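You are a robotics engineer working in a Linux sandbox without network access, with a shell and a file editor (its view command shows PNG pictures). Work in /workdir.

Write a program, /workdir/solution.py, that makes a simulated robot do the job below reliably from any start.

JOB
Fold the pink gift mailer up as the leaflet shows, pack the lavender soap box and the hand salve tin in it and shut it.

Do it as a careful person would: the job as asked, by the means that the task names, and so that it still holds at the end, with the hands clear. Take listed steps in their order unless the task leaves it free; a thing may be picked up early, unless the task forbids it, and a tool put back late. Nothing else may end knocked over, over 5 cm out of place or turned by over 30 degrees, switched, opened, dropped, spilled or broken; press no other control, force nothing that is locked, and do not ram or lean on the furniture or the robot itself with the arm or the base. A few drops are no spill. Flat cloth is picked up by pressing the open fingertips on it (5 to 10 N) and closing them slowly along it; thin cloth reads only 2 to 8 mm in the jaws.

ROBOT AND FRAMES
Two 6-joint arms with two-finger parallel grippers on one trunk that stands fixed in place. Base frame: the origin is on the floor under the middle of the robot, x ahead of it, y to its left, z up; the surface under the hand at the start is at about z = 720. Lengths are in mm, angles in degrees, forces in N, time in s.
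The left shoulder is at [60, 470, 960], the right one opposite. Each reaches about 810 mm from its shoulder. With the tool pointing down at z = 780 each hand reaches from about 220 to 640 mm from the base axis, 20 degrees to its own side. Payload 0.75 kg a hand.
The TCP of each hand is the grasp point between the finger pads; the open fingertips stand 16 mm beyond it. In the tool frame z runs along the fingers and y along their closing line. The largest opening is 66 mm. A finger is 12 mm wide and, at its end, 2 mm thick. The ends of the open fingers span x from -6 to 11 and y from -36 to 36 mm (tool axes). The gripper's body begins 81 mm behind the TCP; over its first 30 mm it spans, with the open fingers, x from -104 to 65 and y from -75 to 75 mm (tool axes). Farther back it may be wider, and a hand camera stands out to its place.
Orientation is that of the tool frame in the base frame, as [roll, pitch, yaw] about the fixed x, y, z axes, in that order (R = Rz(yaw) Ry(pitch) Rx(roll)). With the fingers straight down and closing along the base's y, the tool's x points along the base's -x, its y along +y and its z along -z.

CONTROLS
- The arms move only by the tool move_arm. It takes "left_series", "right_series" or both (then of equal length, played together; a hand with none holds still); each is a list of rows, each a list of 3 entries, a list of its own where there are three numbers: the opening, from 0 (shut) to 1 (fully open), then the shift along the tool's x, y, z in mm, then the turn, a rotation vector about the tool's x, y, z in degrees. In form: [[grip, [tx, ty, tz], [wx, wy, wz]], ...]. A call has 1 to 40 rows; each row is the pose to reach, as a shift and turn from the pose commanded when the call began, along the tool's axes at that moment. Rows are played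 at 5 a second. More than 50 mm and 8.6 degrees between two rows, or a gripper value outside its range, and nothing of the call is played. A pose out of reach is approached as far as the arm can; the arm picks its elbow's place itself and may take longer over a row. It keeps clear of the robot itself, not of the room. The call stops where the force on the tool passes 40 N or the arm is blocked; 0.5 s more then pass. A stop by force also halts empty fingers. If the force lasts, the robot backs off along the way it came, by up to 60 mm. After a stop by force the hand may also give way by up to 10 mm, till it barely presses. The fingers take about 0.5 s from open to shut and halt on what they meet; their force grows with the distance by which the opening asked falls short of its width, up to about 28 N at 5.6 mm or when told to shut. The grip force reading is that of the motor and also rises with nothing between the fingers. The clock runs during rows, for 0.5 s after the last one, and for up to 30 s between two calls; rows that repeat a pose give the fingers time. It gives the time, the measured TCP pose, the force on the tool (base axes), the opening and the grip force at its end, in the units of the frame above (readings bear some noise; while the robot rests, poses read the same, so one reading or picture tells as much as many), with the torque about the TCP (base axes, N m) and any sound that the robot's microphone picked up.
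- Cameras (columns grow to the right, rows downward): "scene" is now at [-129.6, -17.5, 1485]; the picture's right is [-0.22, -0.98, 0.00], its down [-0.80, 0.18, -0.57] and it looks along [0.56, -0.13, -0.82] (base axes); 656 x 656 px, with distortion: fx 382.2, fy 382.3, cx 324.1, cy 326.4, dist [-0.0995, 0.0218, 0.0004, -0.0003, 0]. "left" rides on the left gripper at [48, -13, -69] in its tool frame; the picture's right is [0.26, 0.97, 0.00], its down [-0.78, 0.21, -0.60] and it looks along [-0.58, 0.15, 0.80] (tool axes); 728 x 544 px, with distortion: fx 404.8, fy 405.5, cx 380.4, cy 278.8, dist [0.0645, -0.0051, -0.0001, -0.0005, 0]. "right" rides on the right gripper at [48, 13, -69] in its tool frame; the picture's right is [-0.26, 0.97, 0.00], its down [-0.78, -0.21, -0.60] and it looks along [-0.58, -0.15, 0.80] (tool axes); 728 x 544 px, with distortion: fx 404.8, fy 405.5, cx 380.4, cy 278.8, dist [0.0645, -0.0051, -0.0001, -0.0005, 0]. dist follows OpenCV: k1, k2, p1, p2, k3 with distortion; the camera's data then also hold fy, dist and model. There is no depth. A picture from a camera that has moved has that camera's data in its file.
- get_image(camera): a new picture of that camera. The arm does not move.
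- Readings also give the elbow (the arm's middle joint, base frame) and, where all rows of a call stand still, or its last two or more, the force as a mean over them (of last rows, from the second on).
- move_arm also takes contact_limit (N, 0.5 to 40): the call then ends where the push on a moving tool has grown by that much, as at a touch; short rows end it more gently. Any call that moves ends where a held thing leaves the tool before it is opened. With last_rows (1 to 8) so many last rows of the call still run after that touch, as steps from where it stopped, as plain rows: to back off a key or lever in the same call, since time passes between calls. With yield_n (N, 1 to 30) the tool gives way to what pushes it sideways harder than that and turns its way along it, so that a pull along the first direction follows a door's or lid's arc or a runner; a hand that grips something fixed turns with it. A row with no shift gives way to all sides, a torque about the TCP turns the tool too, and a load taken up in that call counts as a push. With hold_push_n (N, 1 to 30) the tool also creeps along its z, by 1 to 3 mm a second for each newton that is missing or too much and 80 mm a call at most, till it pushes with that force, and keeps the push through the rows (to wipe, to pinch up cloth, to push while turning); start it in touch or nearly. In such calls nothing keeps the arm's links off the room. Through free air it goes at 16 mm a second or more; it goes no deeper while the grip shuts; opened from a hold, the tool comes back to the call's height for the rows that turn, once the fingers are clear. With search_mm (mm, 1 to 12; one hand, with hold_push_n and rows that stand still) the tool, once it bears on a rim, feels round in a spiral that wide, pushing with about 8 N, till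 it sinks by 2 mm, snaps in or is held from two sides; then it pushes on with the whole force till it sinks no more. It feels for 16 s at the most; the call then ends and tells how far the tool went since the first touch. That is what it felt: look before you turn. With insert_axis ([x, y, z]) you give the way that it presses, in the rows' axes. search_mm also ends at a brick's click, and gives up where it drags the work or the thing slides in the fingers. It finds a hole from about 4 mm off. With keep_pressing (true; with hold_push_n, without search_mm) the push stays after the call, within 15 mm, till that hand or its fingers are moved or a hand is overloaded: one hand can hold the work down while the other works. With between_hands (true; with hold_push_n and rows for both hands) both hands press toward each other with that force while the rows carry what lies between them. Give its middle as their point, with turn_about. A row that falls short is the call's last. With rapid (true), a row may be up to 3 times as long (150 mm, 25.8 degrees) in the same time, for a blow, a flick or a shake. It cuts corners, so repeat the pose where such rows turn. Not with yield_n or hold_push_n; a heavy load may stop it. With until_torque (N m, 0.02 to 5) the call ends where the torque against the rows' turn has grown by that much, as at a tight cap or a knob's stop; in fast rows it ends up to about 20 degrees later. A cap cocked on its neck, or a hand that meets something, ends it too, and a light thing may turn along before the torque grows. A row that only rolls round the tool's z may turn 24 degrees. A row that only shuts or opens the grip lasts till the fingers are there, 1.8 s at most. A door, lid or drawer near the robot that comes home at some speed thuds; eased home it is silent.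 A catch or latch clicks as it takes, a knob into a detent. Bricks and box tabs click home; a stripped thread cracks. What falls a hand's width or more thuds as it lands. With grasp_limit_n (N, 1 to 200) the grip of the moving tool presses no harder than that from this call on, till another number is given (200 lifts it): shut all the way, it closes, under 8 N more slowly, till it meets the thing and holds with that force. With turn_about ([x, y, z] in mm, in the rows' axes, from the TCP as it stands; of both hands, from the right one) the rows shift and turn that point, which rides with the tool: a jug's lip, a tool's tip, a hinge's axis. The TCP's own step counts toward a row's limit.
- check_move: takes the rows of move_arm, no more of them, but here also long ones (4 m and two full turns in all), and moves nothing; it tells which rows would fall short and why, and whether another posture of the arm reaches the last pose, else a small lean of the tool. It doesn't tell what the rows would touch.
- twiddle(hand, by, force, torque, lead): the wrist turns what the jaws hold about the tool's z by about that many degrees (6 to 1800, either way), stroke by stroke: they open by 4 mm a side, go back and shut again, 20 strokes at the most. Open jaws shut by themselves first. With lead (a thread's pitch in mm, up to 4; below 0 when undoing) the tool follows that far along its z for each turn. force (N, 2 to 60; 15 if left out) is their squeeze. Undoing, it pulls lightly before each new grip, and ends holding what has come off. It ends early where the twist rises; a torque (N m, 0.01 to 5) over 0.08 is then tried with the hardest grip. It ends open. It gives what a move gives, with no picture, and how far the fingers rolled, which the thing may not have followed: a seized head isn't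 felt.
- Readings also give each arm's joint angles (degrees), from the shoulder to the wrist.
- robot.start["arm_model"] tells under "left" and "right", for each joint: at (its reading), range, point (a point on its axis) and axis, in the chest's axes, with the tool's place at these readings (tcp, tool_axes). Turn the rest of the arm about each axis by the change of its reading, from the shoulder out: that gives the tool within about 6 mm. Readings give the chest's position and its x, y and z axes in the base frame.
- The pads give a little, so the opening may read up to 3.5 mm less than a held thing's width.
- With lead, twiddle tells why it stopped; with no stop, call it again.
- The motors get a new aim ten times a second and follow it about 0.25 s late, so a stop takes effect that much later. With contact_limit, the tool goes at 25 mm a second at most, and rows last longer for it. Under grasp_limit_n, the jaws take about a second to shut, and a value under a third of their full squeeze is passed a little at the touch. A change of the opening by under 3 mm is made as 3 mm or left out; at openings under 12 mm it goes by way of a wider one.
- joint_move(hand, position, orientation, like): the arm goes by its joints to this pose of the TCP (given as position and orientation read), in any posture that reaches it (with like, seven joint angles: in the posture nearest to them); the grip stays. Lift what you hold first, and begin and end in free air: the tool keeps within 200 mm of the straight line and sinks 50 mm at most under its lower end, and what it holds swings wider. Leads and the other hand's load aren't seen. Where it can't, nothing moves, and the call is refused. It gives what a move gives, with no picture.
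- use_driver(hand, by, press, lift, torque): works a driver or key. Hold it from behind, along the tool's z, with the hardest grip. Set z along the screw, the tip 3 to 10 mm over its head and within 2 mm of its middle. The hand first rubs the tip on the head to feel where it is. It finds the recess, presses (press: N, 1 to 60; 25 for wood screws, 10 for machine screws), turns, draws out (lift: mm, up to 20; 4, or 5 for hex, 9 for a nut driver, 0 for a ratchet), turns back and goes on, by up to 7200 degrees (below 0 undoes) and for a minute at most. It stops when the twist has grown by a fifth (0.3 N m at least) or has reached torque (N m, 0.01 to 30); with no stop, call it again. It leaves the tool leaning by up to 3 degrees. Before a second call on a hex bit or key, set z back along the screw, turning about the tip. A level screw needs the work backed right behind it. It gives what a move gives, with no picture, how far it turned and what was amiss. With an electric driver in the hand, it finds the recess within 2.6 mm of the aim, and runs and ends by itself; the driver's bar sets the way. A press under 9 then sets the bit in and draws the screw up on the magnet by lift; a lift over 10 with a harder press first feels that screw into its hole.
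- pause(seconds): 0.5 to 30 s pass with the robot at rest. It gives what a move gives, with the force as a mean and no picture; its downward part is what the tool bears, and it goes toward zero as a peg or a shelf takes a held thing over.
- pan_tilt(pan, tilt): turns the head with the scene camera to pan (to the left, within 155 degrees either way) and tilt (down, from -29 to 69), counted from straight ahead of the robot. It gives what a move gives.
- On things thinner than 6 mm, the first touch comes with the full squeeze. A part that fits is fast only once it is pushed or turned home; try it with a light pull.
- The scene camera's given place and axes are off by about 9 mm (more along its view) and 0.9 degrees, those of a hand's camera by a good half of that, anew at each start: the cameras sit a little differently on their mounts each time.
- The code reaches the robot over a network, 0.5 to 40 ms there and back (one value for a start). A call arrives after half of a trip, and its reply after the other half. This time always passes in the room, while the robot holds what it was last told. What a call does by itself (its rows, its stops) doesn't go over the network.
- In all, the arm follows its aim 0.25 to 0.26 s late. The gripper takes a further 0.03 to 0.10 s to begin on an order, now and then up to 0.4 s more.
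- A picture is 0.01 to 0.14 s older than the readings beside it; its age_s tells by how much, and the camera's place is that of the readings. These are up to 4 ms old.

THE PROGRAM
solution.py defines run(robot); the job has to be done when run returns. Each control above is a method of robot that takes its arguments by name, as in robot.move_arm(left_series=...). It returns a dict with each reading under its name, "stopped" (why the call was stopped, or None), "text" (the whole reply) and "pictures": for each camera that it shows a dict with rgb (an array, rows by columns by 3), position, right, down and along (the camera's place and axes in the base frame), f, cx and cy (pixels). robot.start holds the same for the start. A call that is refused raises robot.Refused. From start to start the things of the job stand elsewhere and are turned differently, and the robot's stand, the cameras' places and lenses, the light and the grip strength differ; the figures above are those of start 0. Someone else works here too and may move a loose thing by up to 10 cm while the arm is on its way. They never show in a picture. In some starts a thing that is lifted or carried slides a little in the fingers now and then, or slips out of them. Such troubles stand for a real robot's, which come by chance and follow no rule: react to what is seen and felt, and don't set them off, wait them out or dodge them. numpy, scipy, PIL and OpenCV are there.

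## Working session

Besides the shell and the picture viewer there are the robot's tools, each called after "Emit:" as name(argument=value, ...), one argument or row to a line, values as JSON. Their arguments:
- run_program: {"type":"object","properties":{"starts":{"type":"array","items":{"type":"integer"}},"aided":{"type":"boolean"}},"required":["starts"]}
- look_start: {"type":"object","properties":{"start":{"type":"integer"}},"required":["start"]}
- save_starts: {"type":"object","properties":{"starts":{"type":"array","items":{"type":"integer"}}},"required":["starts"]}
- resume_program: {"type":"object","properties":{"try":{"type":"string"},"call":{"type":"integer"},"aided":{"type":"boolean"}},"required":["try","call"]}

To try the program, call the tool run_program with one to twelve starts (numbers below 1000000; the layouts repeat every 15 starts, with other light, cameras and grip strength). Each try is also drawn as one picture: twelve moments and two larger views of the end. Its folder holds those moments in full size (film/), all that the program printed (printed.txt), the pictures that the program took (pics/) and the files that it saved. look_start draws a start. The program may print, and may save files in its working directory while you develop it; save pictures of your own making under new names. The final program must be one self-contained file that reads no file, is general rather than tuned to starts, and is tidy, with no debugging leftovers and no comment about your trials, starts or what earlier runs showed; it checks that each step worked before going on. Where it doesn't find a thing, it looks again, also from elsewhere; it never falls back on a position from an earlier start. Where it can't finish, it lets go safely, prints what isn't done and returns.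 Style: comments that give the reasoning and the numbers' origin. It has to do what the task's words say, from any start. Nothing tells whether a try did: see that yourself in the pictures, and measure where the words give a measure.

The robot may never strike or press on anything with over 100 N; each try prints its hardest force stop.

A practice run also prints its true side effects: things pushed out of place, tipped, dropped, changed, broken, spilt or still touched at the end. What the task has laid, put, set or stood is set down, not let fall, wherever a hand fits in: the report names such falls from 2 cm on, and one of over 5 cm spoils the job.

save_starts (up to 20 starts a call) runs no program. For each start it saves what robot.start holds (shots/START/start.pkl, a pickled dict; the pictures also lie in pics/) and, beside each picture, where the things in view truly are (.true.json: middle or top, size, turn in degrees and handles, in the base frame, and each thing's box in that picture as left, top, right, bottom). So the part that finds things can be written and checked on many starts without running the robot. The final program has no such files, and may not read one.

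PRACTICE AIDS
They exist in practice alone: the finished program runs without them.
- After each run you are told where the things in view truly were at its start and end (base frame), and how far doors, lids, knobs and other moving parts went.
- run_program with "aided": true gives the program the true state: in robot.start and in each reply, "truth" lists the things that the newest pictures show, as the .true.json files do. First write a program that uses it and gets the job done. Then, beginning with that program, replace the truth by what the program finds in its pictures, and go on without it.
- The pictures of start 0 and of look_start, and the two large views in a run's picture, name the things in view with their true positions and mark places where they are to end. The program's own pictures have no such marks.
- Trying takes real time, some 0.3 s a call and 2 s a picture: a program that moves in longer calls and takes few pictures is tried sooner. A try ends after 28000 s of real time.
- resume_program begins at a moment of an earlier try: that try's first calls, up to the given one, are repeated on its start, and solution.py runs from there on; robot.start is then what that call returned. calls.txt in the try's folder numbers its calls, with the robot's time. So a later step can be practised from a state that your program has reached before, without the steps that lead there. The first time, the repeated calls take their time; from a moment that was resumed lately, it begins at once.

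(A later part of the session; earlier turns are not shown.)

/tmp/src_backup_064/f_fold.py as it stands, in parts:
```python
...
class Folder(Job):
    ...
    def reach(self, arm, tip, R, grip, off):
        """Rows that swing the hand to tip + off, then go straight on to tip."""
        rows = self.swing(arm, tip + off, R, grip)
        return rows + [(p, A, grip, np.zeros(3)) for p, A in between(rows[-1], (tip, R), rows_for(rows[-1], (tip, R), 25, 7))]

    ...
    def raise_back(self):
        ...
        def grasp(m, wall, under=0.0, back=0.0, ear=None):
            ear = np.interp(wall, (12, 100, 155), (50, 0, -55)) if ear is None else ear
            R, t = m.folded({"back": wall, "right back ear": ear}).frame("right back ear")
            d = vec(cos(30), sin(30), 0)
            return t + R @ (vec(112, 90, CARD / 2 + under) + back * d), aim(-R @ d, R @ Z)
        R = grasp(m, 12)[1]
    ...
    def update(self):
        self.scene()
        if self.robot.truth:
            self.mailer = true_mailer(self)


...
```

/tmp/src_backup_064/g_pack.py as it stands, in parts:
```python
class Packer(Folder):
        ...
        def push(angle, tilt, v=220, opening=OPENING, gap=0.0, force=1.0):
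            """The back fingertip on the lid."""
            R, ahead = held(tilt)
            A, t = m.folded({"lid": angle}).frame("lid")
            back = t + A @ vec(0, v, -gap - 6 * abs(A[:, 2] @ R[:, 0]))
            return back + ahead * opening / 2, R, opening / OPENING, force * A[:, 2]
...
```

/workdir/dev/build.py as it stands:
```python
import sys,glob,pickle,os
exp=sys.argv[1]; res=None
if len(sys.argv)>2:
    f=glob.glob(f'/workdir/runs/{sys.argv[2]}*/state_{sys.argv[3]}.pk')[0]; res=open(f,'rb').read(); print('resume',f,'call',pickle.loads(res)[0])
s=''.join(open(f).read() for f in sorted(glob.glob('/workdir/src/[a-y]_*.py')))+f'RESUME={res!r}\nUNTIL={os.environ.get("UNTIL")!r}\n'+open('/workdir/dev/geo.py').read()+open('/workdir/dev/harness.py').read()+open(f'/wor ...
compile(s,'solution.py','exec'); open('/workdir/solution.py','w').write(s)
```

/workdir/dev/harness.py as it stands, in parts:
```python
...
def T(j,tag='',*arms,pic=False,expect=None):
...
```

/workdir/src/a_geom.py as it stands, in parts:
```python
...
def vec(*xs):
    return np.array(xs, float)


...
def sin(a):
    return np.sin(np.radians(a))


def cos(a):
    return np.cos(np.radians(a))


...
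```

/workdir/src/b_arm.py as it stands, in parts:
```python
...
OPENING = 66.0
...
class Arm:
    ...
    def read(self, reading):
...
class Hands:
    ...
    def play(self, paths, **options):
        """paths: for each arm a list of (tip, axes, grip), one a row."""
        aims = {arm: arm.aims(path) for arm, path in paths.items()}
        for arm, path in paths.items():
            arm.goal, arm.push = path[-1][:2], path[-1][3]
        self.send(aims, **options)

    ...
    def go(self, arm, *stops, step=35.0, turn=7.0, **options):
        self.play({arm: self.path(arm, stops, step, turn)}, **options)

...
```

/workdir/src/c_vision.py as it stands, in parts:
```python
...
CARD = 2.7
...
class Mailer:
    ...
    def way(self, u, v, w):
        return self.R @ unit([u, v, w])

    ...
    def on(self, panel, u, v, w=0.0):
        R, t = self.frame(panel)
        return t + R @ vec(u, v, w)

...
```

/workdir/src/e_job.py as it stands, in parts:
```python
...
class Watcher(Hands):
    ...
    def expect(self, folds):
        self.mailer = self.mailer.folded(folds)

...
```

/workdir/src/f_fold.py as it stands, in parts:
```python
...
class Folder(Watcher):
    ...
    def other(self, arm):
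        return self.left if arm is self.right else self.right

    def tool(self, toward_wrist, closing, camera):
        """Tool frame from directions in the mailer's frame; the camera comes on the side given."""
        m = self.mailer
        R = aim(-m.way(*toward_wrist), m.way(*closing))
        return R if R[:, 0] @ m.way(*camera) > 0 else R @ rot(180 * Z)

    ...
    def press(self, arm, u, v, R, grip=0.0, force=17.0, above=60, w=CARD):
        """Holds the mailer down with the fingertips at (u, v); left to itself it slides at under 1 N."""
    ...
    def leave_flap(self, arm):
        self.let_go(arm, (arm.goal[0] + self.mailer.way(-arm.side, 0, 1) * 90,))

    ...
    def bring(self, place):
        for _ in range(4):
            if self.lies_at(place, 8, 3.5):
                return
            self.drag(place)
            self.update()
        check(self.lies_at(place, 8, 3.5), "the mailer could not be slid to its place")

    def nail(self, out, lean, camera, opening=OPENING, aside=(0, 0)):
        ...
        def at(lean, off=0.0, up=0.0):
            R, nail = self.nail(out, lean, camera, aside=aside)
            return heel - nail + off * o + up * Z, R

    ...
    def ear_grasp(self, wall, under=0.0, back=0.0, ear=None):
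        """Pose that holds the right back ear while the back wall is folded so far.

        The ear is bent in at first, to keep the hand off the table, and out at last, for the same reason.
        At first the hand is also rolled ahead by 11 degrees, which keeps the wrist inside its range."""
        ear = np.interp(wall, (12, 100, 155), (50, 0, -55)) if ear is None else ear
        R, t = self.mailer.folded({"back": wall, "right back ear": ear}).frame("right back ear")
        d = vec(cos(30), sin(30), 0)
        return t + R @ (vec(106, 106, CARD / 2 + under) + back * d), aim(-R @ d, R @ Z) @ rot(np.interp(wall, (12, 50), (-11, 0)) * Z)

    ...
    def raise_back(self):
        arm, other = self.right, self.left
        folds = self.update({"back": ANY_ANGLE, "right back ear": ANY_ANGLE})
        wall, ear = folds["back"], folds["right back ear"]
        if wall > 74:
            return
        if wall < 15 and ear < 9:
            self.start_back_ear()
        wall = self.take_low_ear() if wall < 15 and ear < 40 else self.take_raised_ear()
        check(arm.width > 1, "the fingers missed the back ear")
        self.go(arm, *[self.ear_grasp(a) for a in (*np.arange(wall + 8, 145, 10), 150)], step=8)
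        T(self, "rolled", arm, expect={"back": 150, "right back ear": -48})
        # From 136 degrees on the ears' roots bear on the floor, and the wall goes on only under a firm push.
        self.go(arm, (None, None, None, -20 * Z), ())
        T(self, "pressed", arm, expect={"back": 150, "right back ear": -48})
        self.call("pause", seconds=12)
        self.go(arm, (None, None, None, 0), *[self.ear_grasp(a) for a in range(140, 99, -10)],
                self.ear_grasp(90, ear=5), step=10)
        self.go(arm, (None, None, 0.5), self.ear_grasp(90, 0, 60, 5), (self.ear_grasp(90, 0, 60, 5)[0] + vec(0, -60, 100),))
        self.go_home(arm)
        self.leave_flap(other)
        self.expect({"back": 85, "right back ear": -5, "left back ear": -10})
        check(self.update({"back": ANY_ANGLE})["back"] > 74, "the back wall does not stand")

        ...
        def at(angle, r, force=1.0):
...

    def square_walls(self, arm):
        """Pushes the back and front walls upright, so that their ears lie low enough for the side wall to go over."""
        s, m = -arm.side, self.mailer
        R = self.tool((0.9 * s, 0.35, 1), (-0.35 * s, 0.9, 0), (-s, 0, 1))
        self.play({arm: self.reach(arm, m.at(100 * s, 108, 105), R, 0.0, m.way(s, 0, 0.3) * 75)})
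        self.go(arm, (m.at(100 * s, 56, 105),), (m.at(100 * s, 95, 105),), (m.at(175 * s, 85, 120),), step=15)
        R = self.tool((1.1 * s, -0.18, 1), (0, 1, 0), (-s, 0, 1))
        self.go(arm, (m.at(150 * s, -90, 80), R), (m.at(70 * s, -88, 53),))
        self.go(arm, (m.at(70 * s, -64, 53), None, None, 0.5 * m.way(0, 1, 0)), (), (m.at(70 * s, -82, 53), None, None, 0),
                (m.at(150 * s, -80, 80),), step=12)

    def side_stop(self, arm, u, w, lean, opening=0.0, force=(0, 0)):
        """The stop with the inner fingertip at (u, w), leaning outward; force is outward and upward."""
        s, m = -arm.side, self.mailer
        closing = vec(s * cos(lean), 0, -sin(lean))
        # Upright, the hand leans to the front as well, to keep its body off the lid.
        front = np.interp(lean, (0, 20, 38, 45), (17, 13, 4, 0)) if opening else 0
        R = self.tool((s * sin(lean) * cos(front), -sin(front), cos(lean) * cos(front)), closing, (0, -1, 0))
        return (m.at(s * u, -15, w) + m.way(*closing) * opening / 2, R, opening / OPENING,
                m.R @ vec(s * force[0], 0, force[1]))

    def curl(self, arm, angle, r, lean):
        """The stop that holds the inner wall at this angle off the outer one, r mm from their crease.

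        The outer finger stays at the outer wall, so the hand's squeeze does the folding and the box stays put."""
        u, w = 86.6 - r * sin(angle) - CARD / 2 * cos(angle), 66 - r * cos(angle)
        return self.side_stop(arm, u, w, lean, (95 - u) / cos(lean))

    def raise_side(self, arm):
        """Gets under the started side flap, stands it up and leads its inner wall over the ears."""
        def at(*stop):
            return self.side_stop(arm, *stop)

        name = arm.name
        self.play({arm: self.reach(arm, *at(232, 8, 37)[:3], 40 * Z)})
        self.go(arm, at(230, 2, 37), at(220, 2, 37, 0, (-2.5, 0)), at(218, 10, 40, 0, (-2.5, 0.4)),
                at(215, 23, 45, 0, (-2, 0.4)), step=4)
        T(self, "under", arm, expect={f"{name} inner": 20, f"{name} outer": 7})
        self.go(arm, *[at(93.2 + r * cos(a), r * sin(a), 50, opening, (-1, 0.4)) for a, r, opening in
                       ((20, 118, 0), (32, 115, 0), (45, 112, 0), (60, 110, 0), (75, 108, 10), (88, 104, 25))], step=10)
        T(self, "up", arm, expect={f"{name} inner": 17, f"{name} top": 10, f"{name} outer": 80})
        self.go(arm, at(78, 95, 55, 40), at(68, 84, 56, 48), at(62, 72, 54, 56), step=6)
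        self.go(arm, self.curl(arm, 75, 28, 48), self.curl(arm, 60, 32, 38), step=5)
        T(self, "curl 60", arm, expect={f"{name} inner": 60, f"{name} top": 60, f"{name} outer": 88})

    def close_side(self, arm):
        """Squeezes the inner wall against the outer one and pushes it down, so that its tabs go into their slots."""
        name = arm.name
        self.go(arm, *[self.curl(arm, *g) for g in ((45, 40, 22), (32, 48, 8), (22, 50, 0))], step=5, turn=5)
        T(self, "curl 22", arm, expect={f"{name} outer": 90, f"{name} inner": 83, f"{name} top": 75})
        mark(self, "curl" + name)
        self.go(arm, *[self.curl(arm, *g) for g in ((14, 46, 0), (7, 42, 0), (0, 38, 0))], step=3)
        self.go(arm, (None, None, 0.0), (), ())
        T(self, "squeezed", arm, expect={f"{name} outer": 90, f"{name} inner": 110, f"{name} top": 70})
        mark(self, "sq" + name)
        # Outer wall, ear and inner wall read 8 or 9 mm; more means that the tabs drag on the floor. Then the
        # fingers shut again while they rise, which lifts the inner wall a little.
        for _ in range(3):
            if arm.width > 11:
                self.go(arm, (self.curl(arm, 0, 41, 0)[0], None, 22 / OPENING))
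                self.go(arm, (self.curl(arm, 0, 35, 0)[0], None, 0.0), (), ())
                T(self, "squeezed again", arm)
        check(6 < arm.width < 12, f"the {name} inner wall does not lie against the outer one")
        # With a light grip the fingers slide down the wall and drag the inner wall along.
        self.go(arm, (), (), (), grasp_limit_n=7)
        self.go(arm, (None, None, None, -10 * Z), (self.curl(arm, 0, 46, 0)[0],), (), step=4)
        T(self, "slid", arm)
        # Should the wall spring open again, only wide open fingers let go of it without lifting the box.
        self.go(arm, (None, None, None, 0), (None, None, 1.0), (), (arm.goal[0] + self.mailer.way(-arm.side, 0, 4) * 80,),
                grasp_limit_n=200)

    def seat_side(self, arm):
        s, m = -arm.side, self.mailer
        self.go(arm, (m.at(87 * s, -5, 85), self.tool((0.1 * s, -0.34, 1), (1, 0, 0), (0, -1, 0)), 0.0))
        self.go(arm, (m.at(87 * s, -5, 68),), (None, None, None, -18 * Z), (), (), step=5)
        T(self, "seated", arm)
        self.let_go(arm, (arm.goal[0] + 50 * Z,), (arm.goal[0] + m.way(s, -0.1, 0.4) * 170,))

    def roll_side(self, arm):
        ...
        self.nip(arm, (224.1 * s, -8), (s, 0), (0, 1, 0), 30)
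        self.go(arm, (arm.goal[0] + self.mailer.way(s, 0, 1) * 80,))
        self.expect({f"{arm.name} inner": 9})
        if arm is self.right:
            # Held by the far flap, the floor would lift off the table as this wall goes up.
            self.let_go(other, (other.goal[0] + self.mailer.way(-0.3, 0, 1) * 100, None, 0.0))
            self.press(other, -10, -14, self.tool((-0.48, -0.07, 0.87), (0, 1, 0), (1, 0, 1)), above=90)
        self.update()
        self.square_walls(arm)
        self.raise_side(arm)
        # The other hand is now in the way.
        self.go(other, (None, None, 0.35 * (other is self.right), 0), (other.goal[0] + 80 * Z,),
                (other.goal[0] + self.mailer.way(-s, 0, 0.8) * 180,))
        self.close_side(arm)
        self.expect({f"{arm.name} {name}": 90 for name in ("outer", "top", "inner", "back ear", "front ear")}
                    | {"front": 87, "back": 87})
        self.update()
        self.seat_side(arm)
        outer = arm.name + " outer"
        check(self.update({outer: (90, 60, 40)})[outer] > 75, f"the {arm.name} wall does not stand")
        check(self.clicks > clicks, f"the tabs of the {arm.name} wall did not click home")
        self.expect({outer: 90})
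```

Emit:
resume_program(
  try="runs/068_start0",
  call=60,
  aided=true,
)

```text
start 0: the program ran to its end; ended at 605 s after 196 calls; force stops 0; side effects: gift mailer left roll is still touched; picture: runs/074_start0/film.png
truly, at the start (base frame, mm): pink gift mailer middle [312.0, -7.0, 721.0], turned -114.0 degrees; lavender soap box middle [301.0, -417.0, 733.0], turned -76.0 degrees; pink gift mailer inside top [316.0, -9.0, 723.0], turned -114.0 degrees; hand salve tin middle [393.0, -401.0, 732.0], turned -80.0 degrees; pink gift mailer front wall middle [229.0, 29.0, 721.0], turned to 0.0 degrees (shut 90.0, open 0.0); pink gift mailer right outer wall middle [262.0, -122.0, 721.0], turned to -0.0 degrees (shut 90.0, open 0.0); pink gift mailer back wall middle [395.0, -43.0, 721.0], turned to -0.0 degrees (shut 90.0, open 0.0); pink gift mailer right wall top middle [248.0, -154.0, 721.0], turned to 0.0 degrees (shut 90.0, open 0.0); pink gift mailer right back ear middle [347.0, -149.0, 721.0], turned to 0.0 degrees (shut 90.0, open 0.0); pink gift mailer left outer wall middle [362.0, 107.0, 721.0], turned to -0.0 degrees (shut 90.0, open 0.0); pink gift mailer right inner wall middle [234.0, -185.0, 721.0], turned to 0.0 degrees (shut 90.0, open 0.0); outer shower door middle [168.0, -645.0, 944.0], slid to 0.0 (shut 0.0, open 580.0); pink gift mailer left front ear middle [276.0, 135.0, 721.0], turned to -0.0 degrees (shut 90.0, open 0.0); pink gift mailer left back ear middle [440.0, 64.0, 721.0], turned to 0.0 degrees (shut 90.0, open 0.0); pink gift mailer left wall top middle [376.0, 139.0, 721.0], turned to 0.0 degrees (shut 90.0, open 0.0); pink gift mailer lid middle [476.0, -79.0, 721.0], turned to -0.0 degrees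 (shut 90.0, open 0.0)
truly, at the end (base frame, mm): pink gift mailer middle [404.0, 15.0, 722.0], turned -89.0 degrees; lavender soap box middle [301.0, -417.0, 733.0], turned -76.0 degrees; pink gift mailer inside top [408.0, 15.0, 723.0], turned -89.0 degrees; hand salve tin middle [393.0, -401.0, 732.0], turned -80.0 degrees; pink gift mailer left wall top middle [402.0, 175.0, 721.0], turned to 0.3 degrees (shut 90.0, open 0.0); pink gift mailer left inner wall middle [401.0, 209.0, 722.0], turned to 0.3 degrees (shut 90.0, open 0.0); pink gift mailer left outer wall middle [402.0, 140.0, 721.0], turned to -0.1 degrees (shut 90.0, open 0.0); pink gift mailer right wall top middle [406.0, -117.0, 774.0], turned to 42.5 degrees (shut 90.0, open 0.0); pink gift mailer left front ear middle [368.0, 108.0, 753.0], turned to 81.1 degrees (shut 90.0, open 0.0); pink gift mailer left back ear middle [439.0, 110.0, 754.0], turned to 80.3 degrees (shut 90.0, open 0.0); pink gift mailer right outer wall middle [405.0, -98.0, 746.0], turned to 51.7 degrees (shut 90.0, open 0.0); pink gift mailer right inner wall middle [405.0, -88.0, 789.0], turned to 64.1 degrees (shut 90.0, open 0.0); pink gift mailer left lid wing middle [474.0, 121.0, 842.0], turned to 0.0 degrees (shut 90.0, open 0.0); pink gift mailer right lid wing middle [476.0, -90.0, 842.0], turned to 1.4 degrees (shut 90.0, open 0.0); pink gift mailer front wall middle [343.0, 14.0, 753.0], turned to 87.4 degrees (shut 90.0, open 0.0); pink gift mailer back wall middle [466.0, 16.0, 753.0], turned to 84.3 degrees (shut 90.0, open 0.0)
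truly, parts that move: pink gift mailer front wall turns from 90 (shut) to 0 (open) degrees: 0 at the start, 0 to 148.7 on the way, 87.4 at the end; pink gift mailer right outer wall turns from 90 (shut) to 0 (open) degrees: -0 at the start, -0.1 to 90.4 on the way, 51.7 at the end; pink gift mailer back wall turns from 90 (shut) to 0 (open) degrees: -0 at the start, -0 to 143.6 on the way, 84.3 at the end; pink gift mailer right wall top turns from 90 (shut) to 0 (open) degrees: 0 at the start, -0.4 to 80.6 on the way, 42.5 at the end; pink gift mailer right back ear turns from 90 (shut) to 0 (open) degrees: 0 at the start, -44.4 to 156.1 on the way, 82.4 at the end; pink gift mailer left outer wall turns from 90 (shut) to 0 (open) degrees: -0 at the start, -3.6 to 0.6 on the way, -0.1 at the end; pink gift mailer right inner wall turns from 90 (shut) to 0 (open) degrees: 0 at the start, 0 to 110.2 on the way, 64.1 at the end; outer shower door slides from 0 (shut) to 580 (open) mm: 0 at the start, 0 to 0 on the way, 0 at the end
r:1 f+/right top:0 f+/right inner:-2
MARK sqright call 173 t 418.9
[175] slid: rT=72 rI=108 | off [ 1.6 -4.2] 0.2 | r miss [ 3 -2 -1] F [ 2 -2 11] w 9 f+/right top:0 f+/right inner:-2
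   see [405.   10.7 -88.7] 0.89 {'back': 84} err [ 0.2 -1.2 -0.3]
[179] seated: rT=70 | off [-1.5 -0.1] 0.3 tilt 1 z 722.0 | r miss [1 0 1] F [-4 2 20] w 0 f+/right top:-0 f-/right top:1 f+/right inner:-0 f-/right inner:1
   see [405.2  10.6 -88.6] 0.90 {'back': 83, 'right outer': 88} err [ 0.1 -1.2 -0.1]
RETRY 181 the tabs of the right wall did not click home [('roll_side', 1304), ('check', 57)]
[181] failed: rI=109 | off [-1.2 -0. ] 0.1
MARK fail1 call 181 t 431.6
   see [405.   10.7 -88.7] 0.90 {'back': 83} err [-0.1 -1.3 -0. ]
   see [407.2   8.6 -88.9] 0.95 {'back': 83} err [ 0.4 -1.4 -0.1]
[199] nipped: rbe=81 rO=51 rT=44 rI=64 | off [-1.4 -0.4] 0.1 | r miss [13 -1 -2] F [ 8 -3 17] w 32 f+/table:-1 f-/table:-1
[200] tilted: F=84 B=92 rbe=136 rO=76 rT=49 rI=66 | off [-1.4 -0.4] 0.1 | r miss [-7 -4 -0] F [ 2 -2 16] w 0 cube/right wing:-0
RETRY 202 the fingers slid over the card's edge [('roll_side', 1284), ('nip', 1011), ('check', 57)]
[202] failed: B=84 rbe=82 rO=52 rT=46 rI=64 | off [-1.4 -0.1] 0.3
MARK fail2 call 202 t 482.8
   see [407.6   8.5 -88.7] 0.80 {'back': 84} err [-0.2 -1.5  0.1]
   see [407.6  12.6 -88.9] 0.80 {'back': 82} err [ 0.1 -1.4  0.2]
   see [408.8   9.9 -89.6] 0.80 {'back': 82} err [ 0.6 -1.3  0.2]
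[226] nipped: B=81 lid=-1 rbe=81 | off [-1.3 -0.6] -0.2 | r miss [ 9 -1 -2] F [ 5 -1 14] w 31 f+/table:-0 f-/table:-0
[227] tilted: F=88 B=90 rbe=134 rO=76 rT=47 rI=67 | off [-1.3 -0.6] -0.2 | r miss [-8 -3 -0] F [ 1 -3 16] w 0
RETRY 229 the fingers slid over the card's edge [('roll_side', 1284), ('nip', 1011), ('check', 57)]
[229] failed: B=84 rbe=82 rO=52 rT=46 rI=64 | off [-1.4 0.1] 0.0
MARK fail3 call 229 t 542.5
   see [408.7   9.7 -89.5] 0.80 {'back': 84} err [-0.1 -1.6  0.1]
   see [405.5  13.  -89.7] 0.80 {'back': 82} err [ 0.3 -1.3  0.1]
   see [407.8  10.2 -89.9] 0.80 {'back': 82} err [ 0.2 -1.4 -0.1]
[253] nipped: B=81 rbe=80 | off [-1.4 -0.2] 0.1 | r miss [12 -1 -2] F [ 7 -3 18] w 34 f+/table:-0 f-/table:-0
[254] tilted: B=91 rbe=136 rO=77 rT=48 rI=66 | off [-1.4 -0.2] 0.1 | r miss [-9 -1 -1] F [ 1 -1 16] w 0
RETRY 256 the fingers slid over the card's edge [('roll_side', 1284), ('nip', 1011), ('check', 57)]
[256] failed: B=84 rbe=82 rO=52 rT=42 rI=64 | off [-1.4 0.1] -0.1
MARK fail4 call 256 t 605.1
STOP the fingers slid over the card's edge
```

```bash
cd /workdir; grep -v "see\|MARK" runs/074_start0/printed.txt | head -30 | cut -c1-200
```

```text
[68] under: rbe=26 | off [-0.5 -0.5] -0.1 | r miss [-6 -2 1] F [ 0 1 -2] w 33 f-/right back ear:-0
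[70] pinched: B=7 lid=-8 rbe=48 | off [-0. 0.9] 1.6 | r miss [ 0 2 -4] F [-6 7 -8] w 5 f+/right back ear:-1 f-/right back ear:1 | l miss [ 1 1 -0] F [ 1 2 15] w 0 f-/floor:1
[75] rolled: B=140 lid=-1 rbe=-44 lbe=-6 | off [12.5 -9.6] 8.0 | r miss [10 15 2] F [7 1 2] w 2 f+/right back ear:0 f-/right back ear:-1
[76] pressed: B=142 lbe=-11 | off [12.5 -9.6] 8.0 | r miss [10 14 1] F [11 -3 22] w 2 f+/right back ear:1 f-/right back ear:-1
[83] DONE the back wall: F=1 B=84 rbe=0 lfe=1 lbe=-5 | off [-0.7 0. ] 0.3
[97] nipped: B=81 | off [-1.4 1. ] 0.2 | r miss [ 1 1 -0] F [ 1 0 14] w 66 f+/floor:-0 f-/front:-2 f-/table:0
[98] tilted: F=36 | off [-1.5 0.9] 0.2 | r miss [ 2 1 -1] F [ 5 -5 16] w 63 f+/floor:-1 f-/front:-2
[103] 48: F=32 lT=8 | off [-2.9 1.9] 0.3 tilt 7 z 742.0 | r miss [-4 -8 -1] F [-1 -2 -5] w 66 f-/front:1 | l miss [-0 2 -0] F [ 0 -1 21] w 66
[106] pressed: F=149 rfe=-29 lfe=-29 lT=0 | off [-2. 2.7] 0.6 | r miss [ 0 -0 0] F [-0 0 16] w 31 f-/front:-1
[110] DONE the front wall: F=88 tuck=-1 rfe=-13 lfe=-13 | off [-1.3 0.6] 0.1
[117] right back ear: B=76 rbe=156 | off [-1.4 0. ] -0.1 | r miss [2 2 1] F [ 2 -3 2] w 0 f+/right back ear:1
[121] right front ear: F=82 rfe=161 rbe=79 | off [-1.7 -0.2] -0.3 | r miss [-2 -6 -0] F [ 0 2 -1] w 0
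[125] DONE the right ears: rfe=82 | off [-2.1 -0. ] -0.1
[132] left back ear: lbe=160 | off [-2.1 -0.3] 0.1 | l miss [-1 1 -0] F [-3 -3 2] w 0 f+/left back ear:1 f-/left back ear:-0
[136] left front ear: lfe=160 lbe=81 | off [-2. -0.5] 0.1 | l miss [ 3 -4 1] F [1 2 0] w 0 f+/left front ear:1
[140] DONE the left ears: lfe=81 | off [-1.6 -0.2] 0.2
[149] nipped: | off [-1.5 -0.6] -0.1 | r miss [ 1 -1 -0] F [ 0 1 12] w 66 f-/right outer:0 f-/right top:-0 f+/right inner:0 f+/table:0
[150] tilted: rfe=85 rT=11 rI=24 | off [-1.5 -0.6] -0.1 | r miss [ 1 -1 -0] F [ 5 -4 16] w 64 f-/right back ear:-5 f-/right front ear:-6 f-/right outer:1 f-/right top:-0 f+/right inner:-0 f-/right inn
[164] under: F=89 B=85 lid=1 rfe=82 rT=8 rI=21 rW=1 | off [-2.3 -0.1] 0.2 | r miss [ 2 -1 1] F [ 6 0 -0] w 0
[165] up: F=85 B=80 rfe=88 rbe=87 rO=80 | off [-2.3 -0.1] 0.2 | r miss [-1 -1 1] F [ 3 -3 2] w 25
[167] curl 60: B=82 rfe=90 rbe=95 rO=90 rT=77 rI=39 | off [-2.3 -0.1] 0.2 | r miss [0 3 5] F [ 4 -3 2] w 45 f+/right inner:-1 d405/right wing:-5
[169] curl 22: B=83 rbe=89 rO=89 rT=81 rI=79 | off [-5.1 -2.8] 0.6 | r miss [-2 -1 2] F [ 3 -3 2] w 27 f+/right inner:-1
   MSG 170 stopped in row 8 (right hand): the held thing left the tool; the commanded pose is now the measured one
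[173] squeezed: rO=90 rT=70 rI=110 | off [-1.1 -2.2] 0.8 tilt 1 z 725.0 | r miss [ 0 -0 -1] F [-5 1 1] w 8 f-/right outer:1 f+/right top:0 f+/right inner:-2
[175] slid: rT=72 rI=108 | off [ 1.6 -4.2] 0.2 | r miss [ 3 -2 -1] F [ 2 -2 11] w 9 f+/right top:0 f+/right inner:-2
[179] seated: rT=70 | off [-1.5 -0.1] 0.3 tilt 1 z 722.0 | r miss [1 0 1] F [-4 2 20] w 0 f+/right top:-0 f-/right top:1 f+/right inner:-0 f-/right inner:1
RETRY 181 the tabs of the right wall did not click home [('roll_side', 1304), ('check', 57)]
[181] failed: rI=109 | off [-1.2 -0. ] 0.1
[199] nipped: rbe=81 rO=51 rT=44 rI=64 | off [-1.4 -0.4] 0.1 | r miss [13 -1 -2] F [ 8 -3 17] w 32 f+/table:-1 f-/table:-1
[200] tilted: F=84 B=92 rbe=136 rO=76 rT=49 rI=66 | off [-1.4 -0.4] 0.1 | r miss [-7 -4 -0] F [ 2 -2 16] w 0 cube/right wing:-0
```

```bash
cd /workdir; python3 - <<'E'
p='src/f_fold.py'; s=open(p).read()
s=s.replace("vec(106, 106, CARD / 2 + under)","vec(112, 90, CARD / 2 + under)")
s=s.replace('''        # From 136 degrees on the ears' roots bear on the floor, and the wall goes on only under a firm push.
        self.go(arm, (None, None, None, -20 * Z), ())''','''        # The ears' roots bear on the floor from 136 degrees on. Pressed on to 143, the wall comes to rest at 84.
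        self.go(arm, (None, None, None, -18 * Z), ())''')
s=s.replace("self.ear_grasp(90, ear=5)","self.ear_grasp(86, ear=5)").replace("self.ear_grasp(90, 0, 60, 5)","self.ear_grasp(86, 0, 60, 5)")
a=s.index("    def square_walls"); b=s.index("    def side_stop")
s=s[:a]+'''    def hold_ear(self, arm, wall):
        """Pinches a folded ear and presses it down, which stands its wall upright."""
        s, m, (v, lean) = -arm.side, self.mailer, (30, 35) if wall == "back" else (-30, 15)
        R = self.tool((0, -sin(lean), cos(lean)), (1, 0, 0), (0, -1, 0))
        self.play({arm: self.reach(arm, m.at(94 * s, v, 46), R, 0.5, 55 * Z)})
        self.go(arm, (None, None, 0.0), (), (), grasp_limit_n=6)
        self.go(arm, (m.at(93 * s, 0.7 * v, 38), None, None, -6 * Z), (), step=4)
        T(self, "ear held", arm)

    def unhand(self, arm):
        self.go(arm, (None, None, None, 0), (None, None, 0.45), (arm.goal[0] + 65 * Z,), grasp_limit_n=200)

'''+s[b:]
s=s.replace('''        self.go(arm, self.curl(arm, 75, 28, 48), self.curl(arm, 60, 32, 38), step=5)
        T(self, "curl 60", arm, expect={f"{name} inner": 60, f"{name} top": 60, f"{name} outer": 88})
''','''        T(self, "astride", arm, expect={f"{name} inner": 40, f"{name} top": 50, f"{name} outer": 88})
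''')
s=s.replace("for g in ((45, 40, 22), (32, 48, 8), (22, 50, 0))]","for g in ((75, 28, 48), (60, 32, 38), (45, 40, 22), (32, 48, 9), (22, 50, 3))]")
a=s.index("        self.square_walls(arm)"); b=s.index("        self.expect({f\"{arm.name} {name}\": 90")
s=s[:a]+'''        self.raise_side(arm)
        self.go(other, (None, None, 0.35 * (other is self.right), 0), (other.goal[0] + 80 * Z,))
        if arm is self.right:
            # While a wall leans out by 7 degrees or more, its ear stands too high for the side wall to go over.
            self.go(other, (self.mailer.at(-94, -30, 105),))
            self.hold_ear(other, "front")
            self.unhand(other)
            self.hold_ear(other, "back")
        else:
            self.go(other, (other.goal[0] + self.mailer.way(-s, 0, 0.8) * 180,))
        self.close_side(arm)
        if arm is self.right:
            self.unhand(other)
            self.go(other, (other.goal[0] + self.mailer.way(-s, 0, 0.3) * 150,))
'''+s[b:]
open(p,'w').write(s)
E
python3 dev/build.py e40 062 cal; python3 dev/dry.py 2>&1 | grep -i "astride\|ear held\|curl\|squeezed:\|slid\|cannot\|RETRY" | cut -c1-250; UNTIL=left python3 dev/build.py e40 068_start0 lears
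```

```text
resume /workdir/runs/062_start2/state_cal.pk call 31
[135] astride: | r q [ 34 40 107 99 42 -49] f-/right front ear:-2 f-/right outer:0 f+/right inner:0
[140] ear held: | l q [ 54 36 96 -19 40 66] f+/left front ear:-4 f-/left front ear:-0
[144] ear held: | l q [ 57 38 100 -57 34 102] f+/left back ear:-5 f-/left back ear:1 f+/left front ear:0
[145] curl 22: | r q [ 55 42 88 -16 39 69] f-/right front ear:-3 f-/right outer:0 f+/right inner:-1
MARK curlright call 145 t 275.9000000000001
[147] squeezed: | r q [ 55 41 88 -18 43 69] f-/right front ear:-7 f-/right outer:-4 f+/right top:-3 f-/right top:-3 f+/right inner:-4
[149] slid: | r q [ 55 42 88 -18 42 70] f-/right front ear:-7
[170] astride: | l q [ 32 39 111 95 44 -52] f+/left front ear:-1 f+/left outer:1 f-/left inner:0
[173] curl 22: | l q [ 54 39 95 -20 35 69] f+/left front ear:-3 f+/left outer:0 f-/left inner:-0
MARK curlleft call 173 t 341.60000000000014
[175] squeezed: | l q [ 54 38 95 -22 38 70] f+/left front ear:-7 f+/left outer:-4 f+/left top:-3 f-/left top:-3 f-/left inner:-4
[177] slid: | l q [ 54 39 95 -23 37 70] f+/left front ear:-7
[212] right wing squeezed: | r q [ 27 42 98 104 61 -140] f+/lid:-0 f-/lid:-3 f+/right wing:-1 f-/right wing:-2
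[220] left wing squeezed: | l q [ 31 44 94 103 59 -138] f+/lid:-3 f-/lid:-0 f+/left wing:-2 f-/left wing:-1
resume /workdir/runs/068_start0/state_lears.pk call 139
```

Emit:
resume_program(
  try="runs/068_start0",
  call=139,
  aided=true,
)

```text
start 0: the program ran to its end; ended at 455 s after 60 calls; force stops 0; side effects: none; picture: runs/075_start0/film.png
truly, at the start (base frame, mm): pink gift mailer middle [312.0, -7.0, 721.0], turned -114.0 degrees; lavender soap box middle [301.0, -417.0, 733.0], turned -76.0 degrees; pink gift mailer inside top [316.0, -9.0, 723.0], turned -114.0 degrees; hand salve tin middle [393.0, -401.0, 732.0], turned -80.0 degrees; pink gift mailer front wall middle [229.0, 29.0, 721.0], turned to 0.0 degrees (shut 90.0, open 0.0); pink gift mailer right outer wall middle [262.0, -122.0, 721.0], turned to -0.0 degrees (shut 90.0, open 0.0); pink gift mailer back wall middle [395.0, -43.0, 721.0], turned to -0.0 degrees (shut 90.0, open 0.0); pink gift mailer right wall top middle [248.0, -154.0, 721.0], turned to 0.0 degrees (shut 90.0, open 0.0); pink gift mailer right back ear middle [347.0, -149.0, 721.0], turned to 0.0 degrees (shut 90.0, open 0.0); pink gift mailer left outer wall middle [362.0, 107.0, 721.0], turned to -0.0 degrees (shut 90.0, open 0.0); pink gift mailer right inner wall middle [234.0, -185.0, 721.0], turned to 0.0 degrees (shut 90.0, open 0.0); outer shower door middle [168.0, -645.0, 944.0], slid to 0.0 (shut 0.0, open 580.0); pink gift mailer left front ear middle [276.0, 135.0, 721.0], turned to -0.0 degrees (shut 90.0, open 0.0); pink gift mailer left back ear middle [440.0, 64.0, 721.0], turned to 0.0 degrees (shut 90.0, open 0.0); pink gift mailer left wall top middle [376.0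, 139.0, 721.0], turned to 0.0 degrees (shut 90.0, open 0.0); pink gift mailer lid middle [476.0, -79.0, 721.0], turned to -0.0 degrees (shut 90.0, open 0.0)
truly, at the end (base frame, mm): pink gift mailer middle [369.0, -96.0, 780.0], turned -78.0 degrees; lavender soap box middle [301.0, -417.0, 733.0], turned -76.0 degrees; pink gift mailer inside top [372.0, -96.0, 776.0], turned -78.0 degrees; hand salve tin middle [393.0, -401.0, 732.0], turned -80.0 degrees; pink gift mailer right outer wall middle [417.0, -202.0, 784.0], turned to 50.7 degrees (shut 90.0, open 0.0); pink gift mailer right wall top middle [448.0, -214.0, 789.0], turned to 54.7 degrees (shut 90.0, open 0.0); pink gift mailer right inner wall middle [461.0, -184.0, 792.0], turned to 41.6 degrees (shut 90.0, open 0.0); pink gift mailer front wall middle [389.0, -92.0, 845.0], turned to 85.9 degrees (shut 90.0, open 0.0); bamboo gift tray middle [346.0, -409.0, 725.0], turned -80.0 degrees; pink gift mailer left inner wall middle [330.0, 94.0, 780.0], turned to 0.7 degrees (shut 90.0, open 0.0); pink gift mailer left wall top middle [336.0, 60.0, 780.0], turned to 0.9 degrees (shut 90.0, open 0.0); pink gift mailer back wall middle [411.0, -87.0, 722.0], turned to 79.7 degrees (shut 90.0, open 0.0); pink gift mailer right lid wing middle [521.0, -171.0, 722.0], turned to 0.4 degrees (shut 90.0, open 0.0); pink gift mailer left outer wall middle [343.0, 26.0, 780.0], turned to 0.7 degrees (shut 90.0, open 0.0); pink gift mailer left front ear middle [374.0, 1.0, 820.0], turned to 81.2 degrees (shut 90.0, open 0.0); pink gift mailer lid middle [497.0, -68.0, 722.0], turned to 0.3 degrees (shut 90.0, open 0.0)
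truly, parts that move: pink gift mailer front wall turns from 90 (shut) to 0 (open) degrees: 0 at the start, 0 to 92.3 on the way, 85.9 at the end; pink gift mailer right outer wall turns from 90 (shut) to 0 (open) degrees: -0 at the start, -0.1 to 89.8 on the way, 50.7 at the end; pink gift mailer back wall turns from 90 (shut) to 0 (open) degrees: -0 at the start, -0 to 91.2 on the way, 79.7 at the end; pink gift mailer right wall top turns from 90 (shut) to 0 (open) degrees: 0 at the start, -0.6 to 98.1 on the way, 54.7 at the end; pink gift mailer right back ear turns from 90 (shut) to 0 (open) degrees: 0 at the start, 0 to 92.5 on the way, 79.1 at the end; pink gift mailer left outer wall turns from 90 (shut) to 0 (open) degrees: -0 at the start, -0 to 3.9 on the way, 0.7 at the end; pink gift mailer right inner wall turns from 90 (shut) to 0 (open) degrees: 0 at the start, 0 to 74.4 on the way, 41.6 at the end; outer shower door slides from 0 (shut) to 580 (open) mm: 0 at the start, 0 to 0 on the way, 0 at the end
90 rT=43 rI=32 | off [-2.4 0.2] 0.1 | r miss [-1 1 5] F [ 2 -1 5] w 57 f+/right inner:1
[172] ear held: F=92 rbe=89 lfe=90 rO=88 rT=48 | off [-5.8 -0.8] -0.1 | l miss [-2 -2 -1] F [-4 -4 8] w 2 f+/left front ear:-1 f-/left front ear:0
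[176] ear held: F=90 B=91 lfe=82 lbe=90 | off [-5.3 -0.9] -0.1 | l miss [-2 -2 -3] F [-2 0 5] w 2 f+/left back ear:-1 f-/left back ear:-0 f+/left front ear:-2
[177] curl 22: lbe=89 rO=89 rT=98 rI=63 rW=1 | off [-4.7 4.9] 4.3 | r miss [ 5 20 11] F [ 8 -1 11] w 29 d405/lid:-1 f+/right inner:-2 d405/right wing:-3
MARK curlright call 177 t 429.8
[179] squeezed: lbe=86 rT=96 rI=65 lO=4 rW=-0 | off [-0.1 0.4] 2.1 tilt 3 z 727.0 | r miss [-5 12 14] F [-6 5 3] w 20 d405/lid:1 d405/tuck:-8 f-/right outer:-0 f-/right top:0
MARK sqright call 179 t 433.6
[181] squeezed again: rT=95 rI=67 | off [2.1 0.1] 2.4 tilt 4 z 728.0 | r miss [-3 12 12] F [-4 5 2] w 19 d405/tuck:-8 f-/right outer:-2 f-/right top:-1
[183] squeezed again: lbe=85 rT=94 rI=68 | off [3. 0.4] 2.8 tilt 4 z 727.0 | r miss [-2 11 11] F [-4 5 3] w 19 d405/tuck:-8 f-/right outer:-1 f-/right top:-1
[185] squeezed again: rT=91 rI=72 | off [3. 1.1] 3.7 tilt 3 z 727.0 | r miss [-1 12 11] F [-3 3 2] w 19 d405/tuck:-7 f-/right outer:-1 f-/right top:-1
RETRY 185 the right inner wall does not lie against the outer one [('roll_side', 1302), ('close_side', 1259), ('check', 57)]
[185] failed: | off [3. 1.1] 3.7 tilt 3 z 727.0
MARK fail1 call 185 t 442.0
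   see [417.2  28.8 -80. ] 0.22 {'back': 84} err [ 44.  127.8  -1.3]
   see [418.7  21.9 -79.7] 0.23 {'back': 84} err [ 45.5 121.   -1. ]
RETRY 195 the mailer is not to be seen as it should be [('roll_side', 1277), ('update', 888)]
[195] failed: F=86 B=80 tuck=-1 rfe=83 rbe=79 lbe=81 rO=51 rT=55 rI=42 lO=1 | off [113.8 -27.7] 11.0 tilt 80 z 780.0
MARK fail2 call 195 t 452.8
   see [418.5  22.9 -79.9] 0.24 {'back': 84} err [ 45.3 122.   -1.1]
   see [418.5  23.  -79.9] 0.24 {'back': 84} err [ 45.3 122.1  -1.1]
RETRY 197 the mailer is not to be seen as it should be [('roll_side', 1277), ('update', 888)]
[197] failed: | off [113.8 -27.7] 11.0 tilt 80 z 780.0
MARK fail3 call 197 t 454.1
   see [417.1  31.4 -80. ] 0.23 {'back': 84} err [ 43.9 130.4  -1.3]
   see [423.    0.2 -79. ] 0.25 {'back': 79} err [49.7 99.3 -0.3]
RETRY 199 the mailer is not to be seen as it should be [('roll_side', 1277), ('update', 888)]
[199] failed: | off [113.8 -27.7] 11.0 tilt 80 z 780.0
MARK fail4 call 199 t 455.3
STOP the mailer is not to be seen as it should be
```

```bash
cd /workdir; ls runs/075_start0/film; head -12 runs/075_start0/printed.txt | cut -c1-220; sed -n 170,186p runs/075_start0/calls.txt; python3 -c "
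import cv2,glob,numpy as np
f=sorted(glob.glob('runs/075_start0/film/*.png'))
ims=[cv2.imread(x) for x in f[8:10]]; print(ims[0].shape); cv2.imwrite('pics/m.png',np.hstack(ims))"
```

```text
00_327s.png
01_327s.png
02_327s.png
03_345s.png
04_365s.png
05_386s.png
06_388s.png
07_412s.png
08_435s.png
09_454s.png
10_455s.png
11_455s.png
   see [410.   14.3 -88.9] 0.96 {'back': 75} err [ 0.1 -1.6 -0. ]
   see [400.8  15.5 -89.9] 0.96 {'back': 75} err [ 0.3 -1.4 -0.1]
   see [401.   15.7 -90. ] 0.96 {'back': 75} err [ 0.5 -1.2 -0.2]
[154] nipped: rfe=81 rbe=79 lfe=82 lbe=81 | off [-1.6 -0.8] 0.2 | r miss [ 1 -0 -0] F [ 1 0 12] w 65 f-/right top:-0 f+/right inner:0 f+/table:1
[155] tilted: rfe=85 rT=11 rI=23 | off [-1.6 -0.8] 0.2 | r miss [ 1 -1 -0] F [ 5 -3 16] w 64 f-/right back ear:-4 f-/right front ear:-6 f-/right outer:1 f-/right top:-0 f+/right inner:0 f-/right inner:0
   see [400.5  14.9 -89.8] 0.96 {'back': 75} err [ 0.4 -1.2  0. ]
[165] under: F=82 B=76 rfe=81 rT=7 rI=20 | off [-2.5 -0.2] 0.1 | r miss [3 0 1] F [8 0 1] w 0
[166] up: rfe=87 rbe=86 rO=80 rT=8 | off [-2.4 0.2] 0.1 | r miss [-1 -0 1] F [ 3 -3 1] w 25
[167] astride: rfe=90 rbe=92 rO=90 rT=43 rI=32 | off [-2.4 0.2] 0.1 | r miss [-1 1 5] F [ 2 -1 5] w 57 f+/right inner:1
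[172] ear held: F=92 rbe=89 lfe=90 rO=88 rT=48 | off [-5.8 -0.8] -0.1 | l miss [-2 -2 -1] F [-4 -4 8] w 2 f+/left front ear:-1 f-/left front ear:0
[176] ear held: F=90 B=91 lfe=82 lbe=90 | off [-5.3 -0.9] -0.1 | l miss [-2 -2 -3] F [-2 0 5] w 2 f+/left back ear:-1 f-/left back ear:-0 f+/left front ear:-2
[177] curl 22: lbe=89 rO=89 rT=98 rI=63 rW=1 | off [-4.7 4.9] 4.3 | r miss [ 5 20 11] F [ 8 -1 11] w 29 d405/lid:-1 f+/right inner:-2 d405/right wing:-3
170 412.3 s move_arm
171 415.6 s move_arm
172 417.1 s move_arm
173 419.0 s move_arm
174 421.1 s move_arm
175 424.4 s move_arm
176 426.1 s move_arm
177 429.8 s move_arm
178 432.1 s move_arm
179 433.6 s move_arm
180 435.2 s move_arm
181 436.8 s move_arm
182 437.9 s move_arm
183 439.4 s move_arm
184 440.5 s move_arm
185 442.0 s move_arm
186 443.1 s move_arm
(400, 640, 3)
```

View /workdir/pics/m.png

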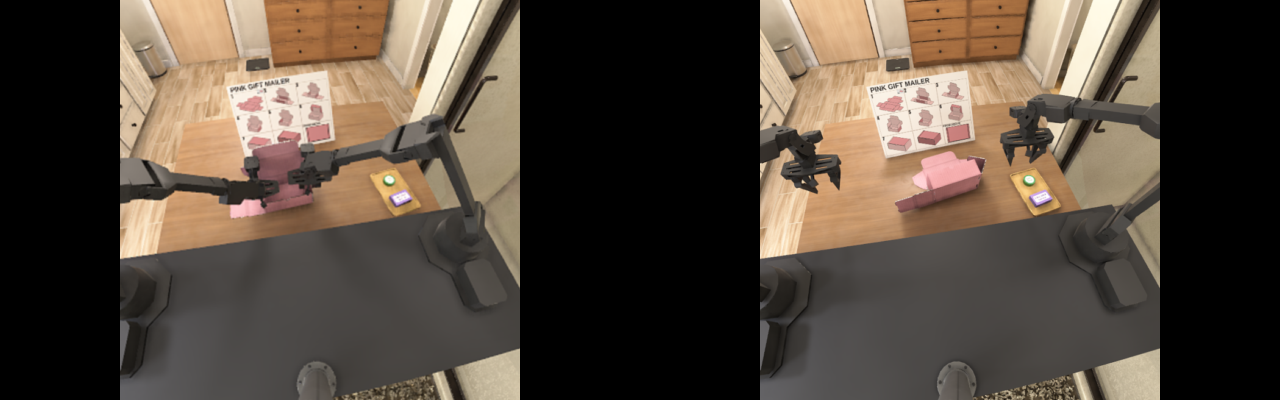

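```bash
cd /workdir; python3 - <<'E'
p='src/f_fold.py'; s=open(p).read()
a=s.index("    def hold_ear"); b=s.index("    def side_stop")
s=s[:a]+'''    def hold_ears(self, arm):
        """Lays the open fingers across the folded ears on this hand's side and draws these together.

        That stands the back and front walls upright. While one leans out by 7 degrees or more, its other
        ear stands too high for the side wall to go over it and down."""
        s, m = -arm.side, self.mailer
        # The fingers taper by 18 degrees, so at this lean their lower edges lie level.
        R = self.tool((s * cos(18), 0, sin(18)), (0, 1, 0), (0, 0, -1))
        self.press(arm, 80 * s, 0, R, 1.0, 7, above=30, w=64)
        T(self, "ears pressed", arm)
        self.go(arm, *[(m.at(80 * s, 0, w), None, opening / OPENING) for w, opening in ((67, 56), (65, 48), (63, 40))], step=3)
        T(self, "ears held", arm)

'''+s[b:]
a=s.index("        self.raise_side(arm)"); b=s.index("        self.expect({f\"{arm.name} {name}\": 90")
s=s[:a]+'''        try:
            self.raise_side(arm)
            self.go(other, (None, None, 0.35 * (other is self.right), 0), (other.goal[0] + 80 * Z,),
                    (other.goal[0] + self.mailer.way(-s, 0, 0.8) * 180,))
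            if arm is self.right:
                self.hold_ears(other)
            self.close_side(arm)
        finally:
            # Should the wall spring open again, only wide open fingers let go of it without lifting the box.
            self.go(arm, (None, None, None, 0), (None, None, 1.0), (), (arm.goal[0] + self.mailer.way(s, 0, 4) * 80,),
                    grasp_limit_n=200)
'''+s[b:]
s=s.replace('''        self.update()
        self.seat_side(arm)
''','''        self.seat_side(arm)
        if arm is self.right:
            self.leave_flap(other)
''')
a=s.index("        # Should the wall spring open again"); b=s.index("    def seat_side")
s=s[:a]+"\n"+s[b:]
open(p,'w').write(s)
E
sed -n '/def close_side/,$p' src/f_fold.py; python3 dev/build.py e40 062 cal; python3 dev/dry.py 2>&1 | grep -i "ears pressed\|ears held\|cannot\|RETRY\|jump\|big" | cut -c1-250; UNTIL=left python3 dev/build.py e40 068_start0 lears
```

```text
    def close_side(self, arm):
        """Squeezes the inner wall against the outer one and pushes it down, so that its tabs go into their slots."""
        name = arm.name
        self.go(arm, *[self.curl(arm, *g) for g in ((75, 28, 48), (60, 32, 38), (45, 40, 22), (32, 48, 9), (22, 50, 3))], step=5, turn=5)
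        T(self, "curl 22", arm, expect={f"{name} outer": 90, f"{name} inner": 83, f"{name} top": 75})
        mark(self, "curl" + name)
        self.go(arm, *[self.curl(arm, *g) for g in ((14, 46, 0), (7, 42, 0), (0, 38, 0))], step=3)
        self.go(arm, (None, None, 0.0), (), ())
        T(self, "squeezed", arm, expect={f"{name} outer": 90, f"{name} inner": 110, f"{name} top": 70})
        mark(self, "sq" + name)
        # Outer wall, ear and inner wall read 8 or 9 mm; more means that the tabs drag on the floor. Then the
        # fingers shut again while they rise, which lifts the inner wall a little.
        for _ in range(3):
            if arm.width > 11:
                self.go(arm, (self.curl(arm, 0, 41, 0)[0], None, 22 / OPENING))
                self.go(arm, (self.curl(arm, 0, 35, 0)[0], None, 0.0), (), ())
                T(self, "squeezed again", arm)
        check(6 < arm.width < 12, f"the {name} inner wall does not lie against the outer one")
        # With a light grip the fingers slide down the wall and drag the inner wall along.
        self.go(arm, (), (), (), grasp_limit_n=7)
        self.go(arm, (None, None, None, -10 * Z), (self.curl(arm, 0, 46, 0)[0],), (), step=4)
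        T(self, "slid", arm)

    def seat_side(self, arm):
        s, m = -arm.side, self.mailer
        self.go(arm, (m.at(87 * s, -5, 85), self.tool((0.1 * s, -0.34, 1), (1, 0, 0), (0, -1, 0)), 0.0))
        self.go(arm, (m.at(87 * s, -5, 68),), (None, None, None, -18 * Z), (), (), step=5)
        T(self, "seated", arm)
        self.let_go(arm, (arm.goal[0] + 50 * Z,), (arm.goal[0] + m.way(s, -0.1, 0.4) * 170,))

    def roll_side(self, arm):
        s, other, clicks = -arm.side, self.other(arm), self.clicks
        self.update()
        if arm is self.right:
            self.bring(WORK)
            self.hold_flap(other)
        else:
            self.hold_wall(other, WORK)
        self.update()
        self.nip(arm, (224.1 * s, -8), (s, 0), (0, 1, 0), 30)
        self.go(arm, (arm.goal[0] + self.mailer.way(s, 0, 1) * 80,))
        self.expect({f"{arm.name} inner": 9})
        if arm is self.right:
            # Held by the far flap, the floor would lift off the table as this wall goes up.
            self.let_go(other, (other.goal[0] + self.mailer.way(-0.3, 0, 1) * 100, None, 0.0))
            self.press(other, -10, -14, self.tool((-0.48, -0.07, 0.87), (0, 1, 0), (1, 0, 1)), above=90)
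        self.update()
        try:
            self.raise_side(arm)
            self.go(other, (None, None, 0.35 * (other is self.right), 0), (other.goal[0] + 80 * Z,),
                    (other.goal[0] + self.mailer.way(-s, 0, 0.8) * 180,))
            if arm is self.right:
                self.hold_ears(other)
            self.close_side(arm)
        finally:
            # Should the wall spring open again, only wide open fingers let go of it without lifting the box.
            self.go(arm, (None, None, None, 0), (None, None, 1.0), (), (arm.goal[0] + self.mailer.way(s, 0, 4) * 80,),
                    grasp_limit_n=200)
        self.expect({f"{arm.name} {name}": 90 for name in ("outer", "top", "inner", "back ear", "front ear")}
                    | {"front": 87, "back": 87})
        self.seat_side(arm)
        if arm is self.right:
            self.leave_flap(other)
        outer = arm.name + " outer"
        check(self.update({outer: (90, 60, 40)})[outer] > 75, f"the {arm.name} wall does not stand")
        check(self.clicks > clicks, f"the tabs of the {arm.name} wall did not click home")
        self.expect({outer: 90})

resume /workdir/runs/062_start2/state_cal.pk call 31
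[139] ears pressed: | l q [ 27 45 110 106 63 -155] f+/left back ear:-0 f-/left front ear:-0
[140] ears held: | l q [ 27 46 110 106 63 -155] f+/left back ear:-3 f-/left front ear:-3
resume /workdir/runs/068_start0/state_lears.pk call 139
```

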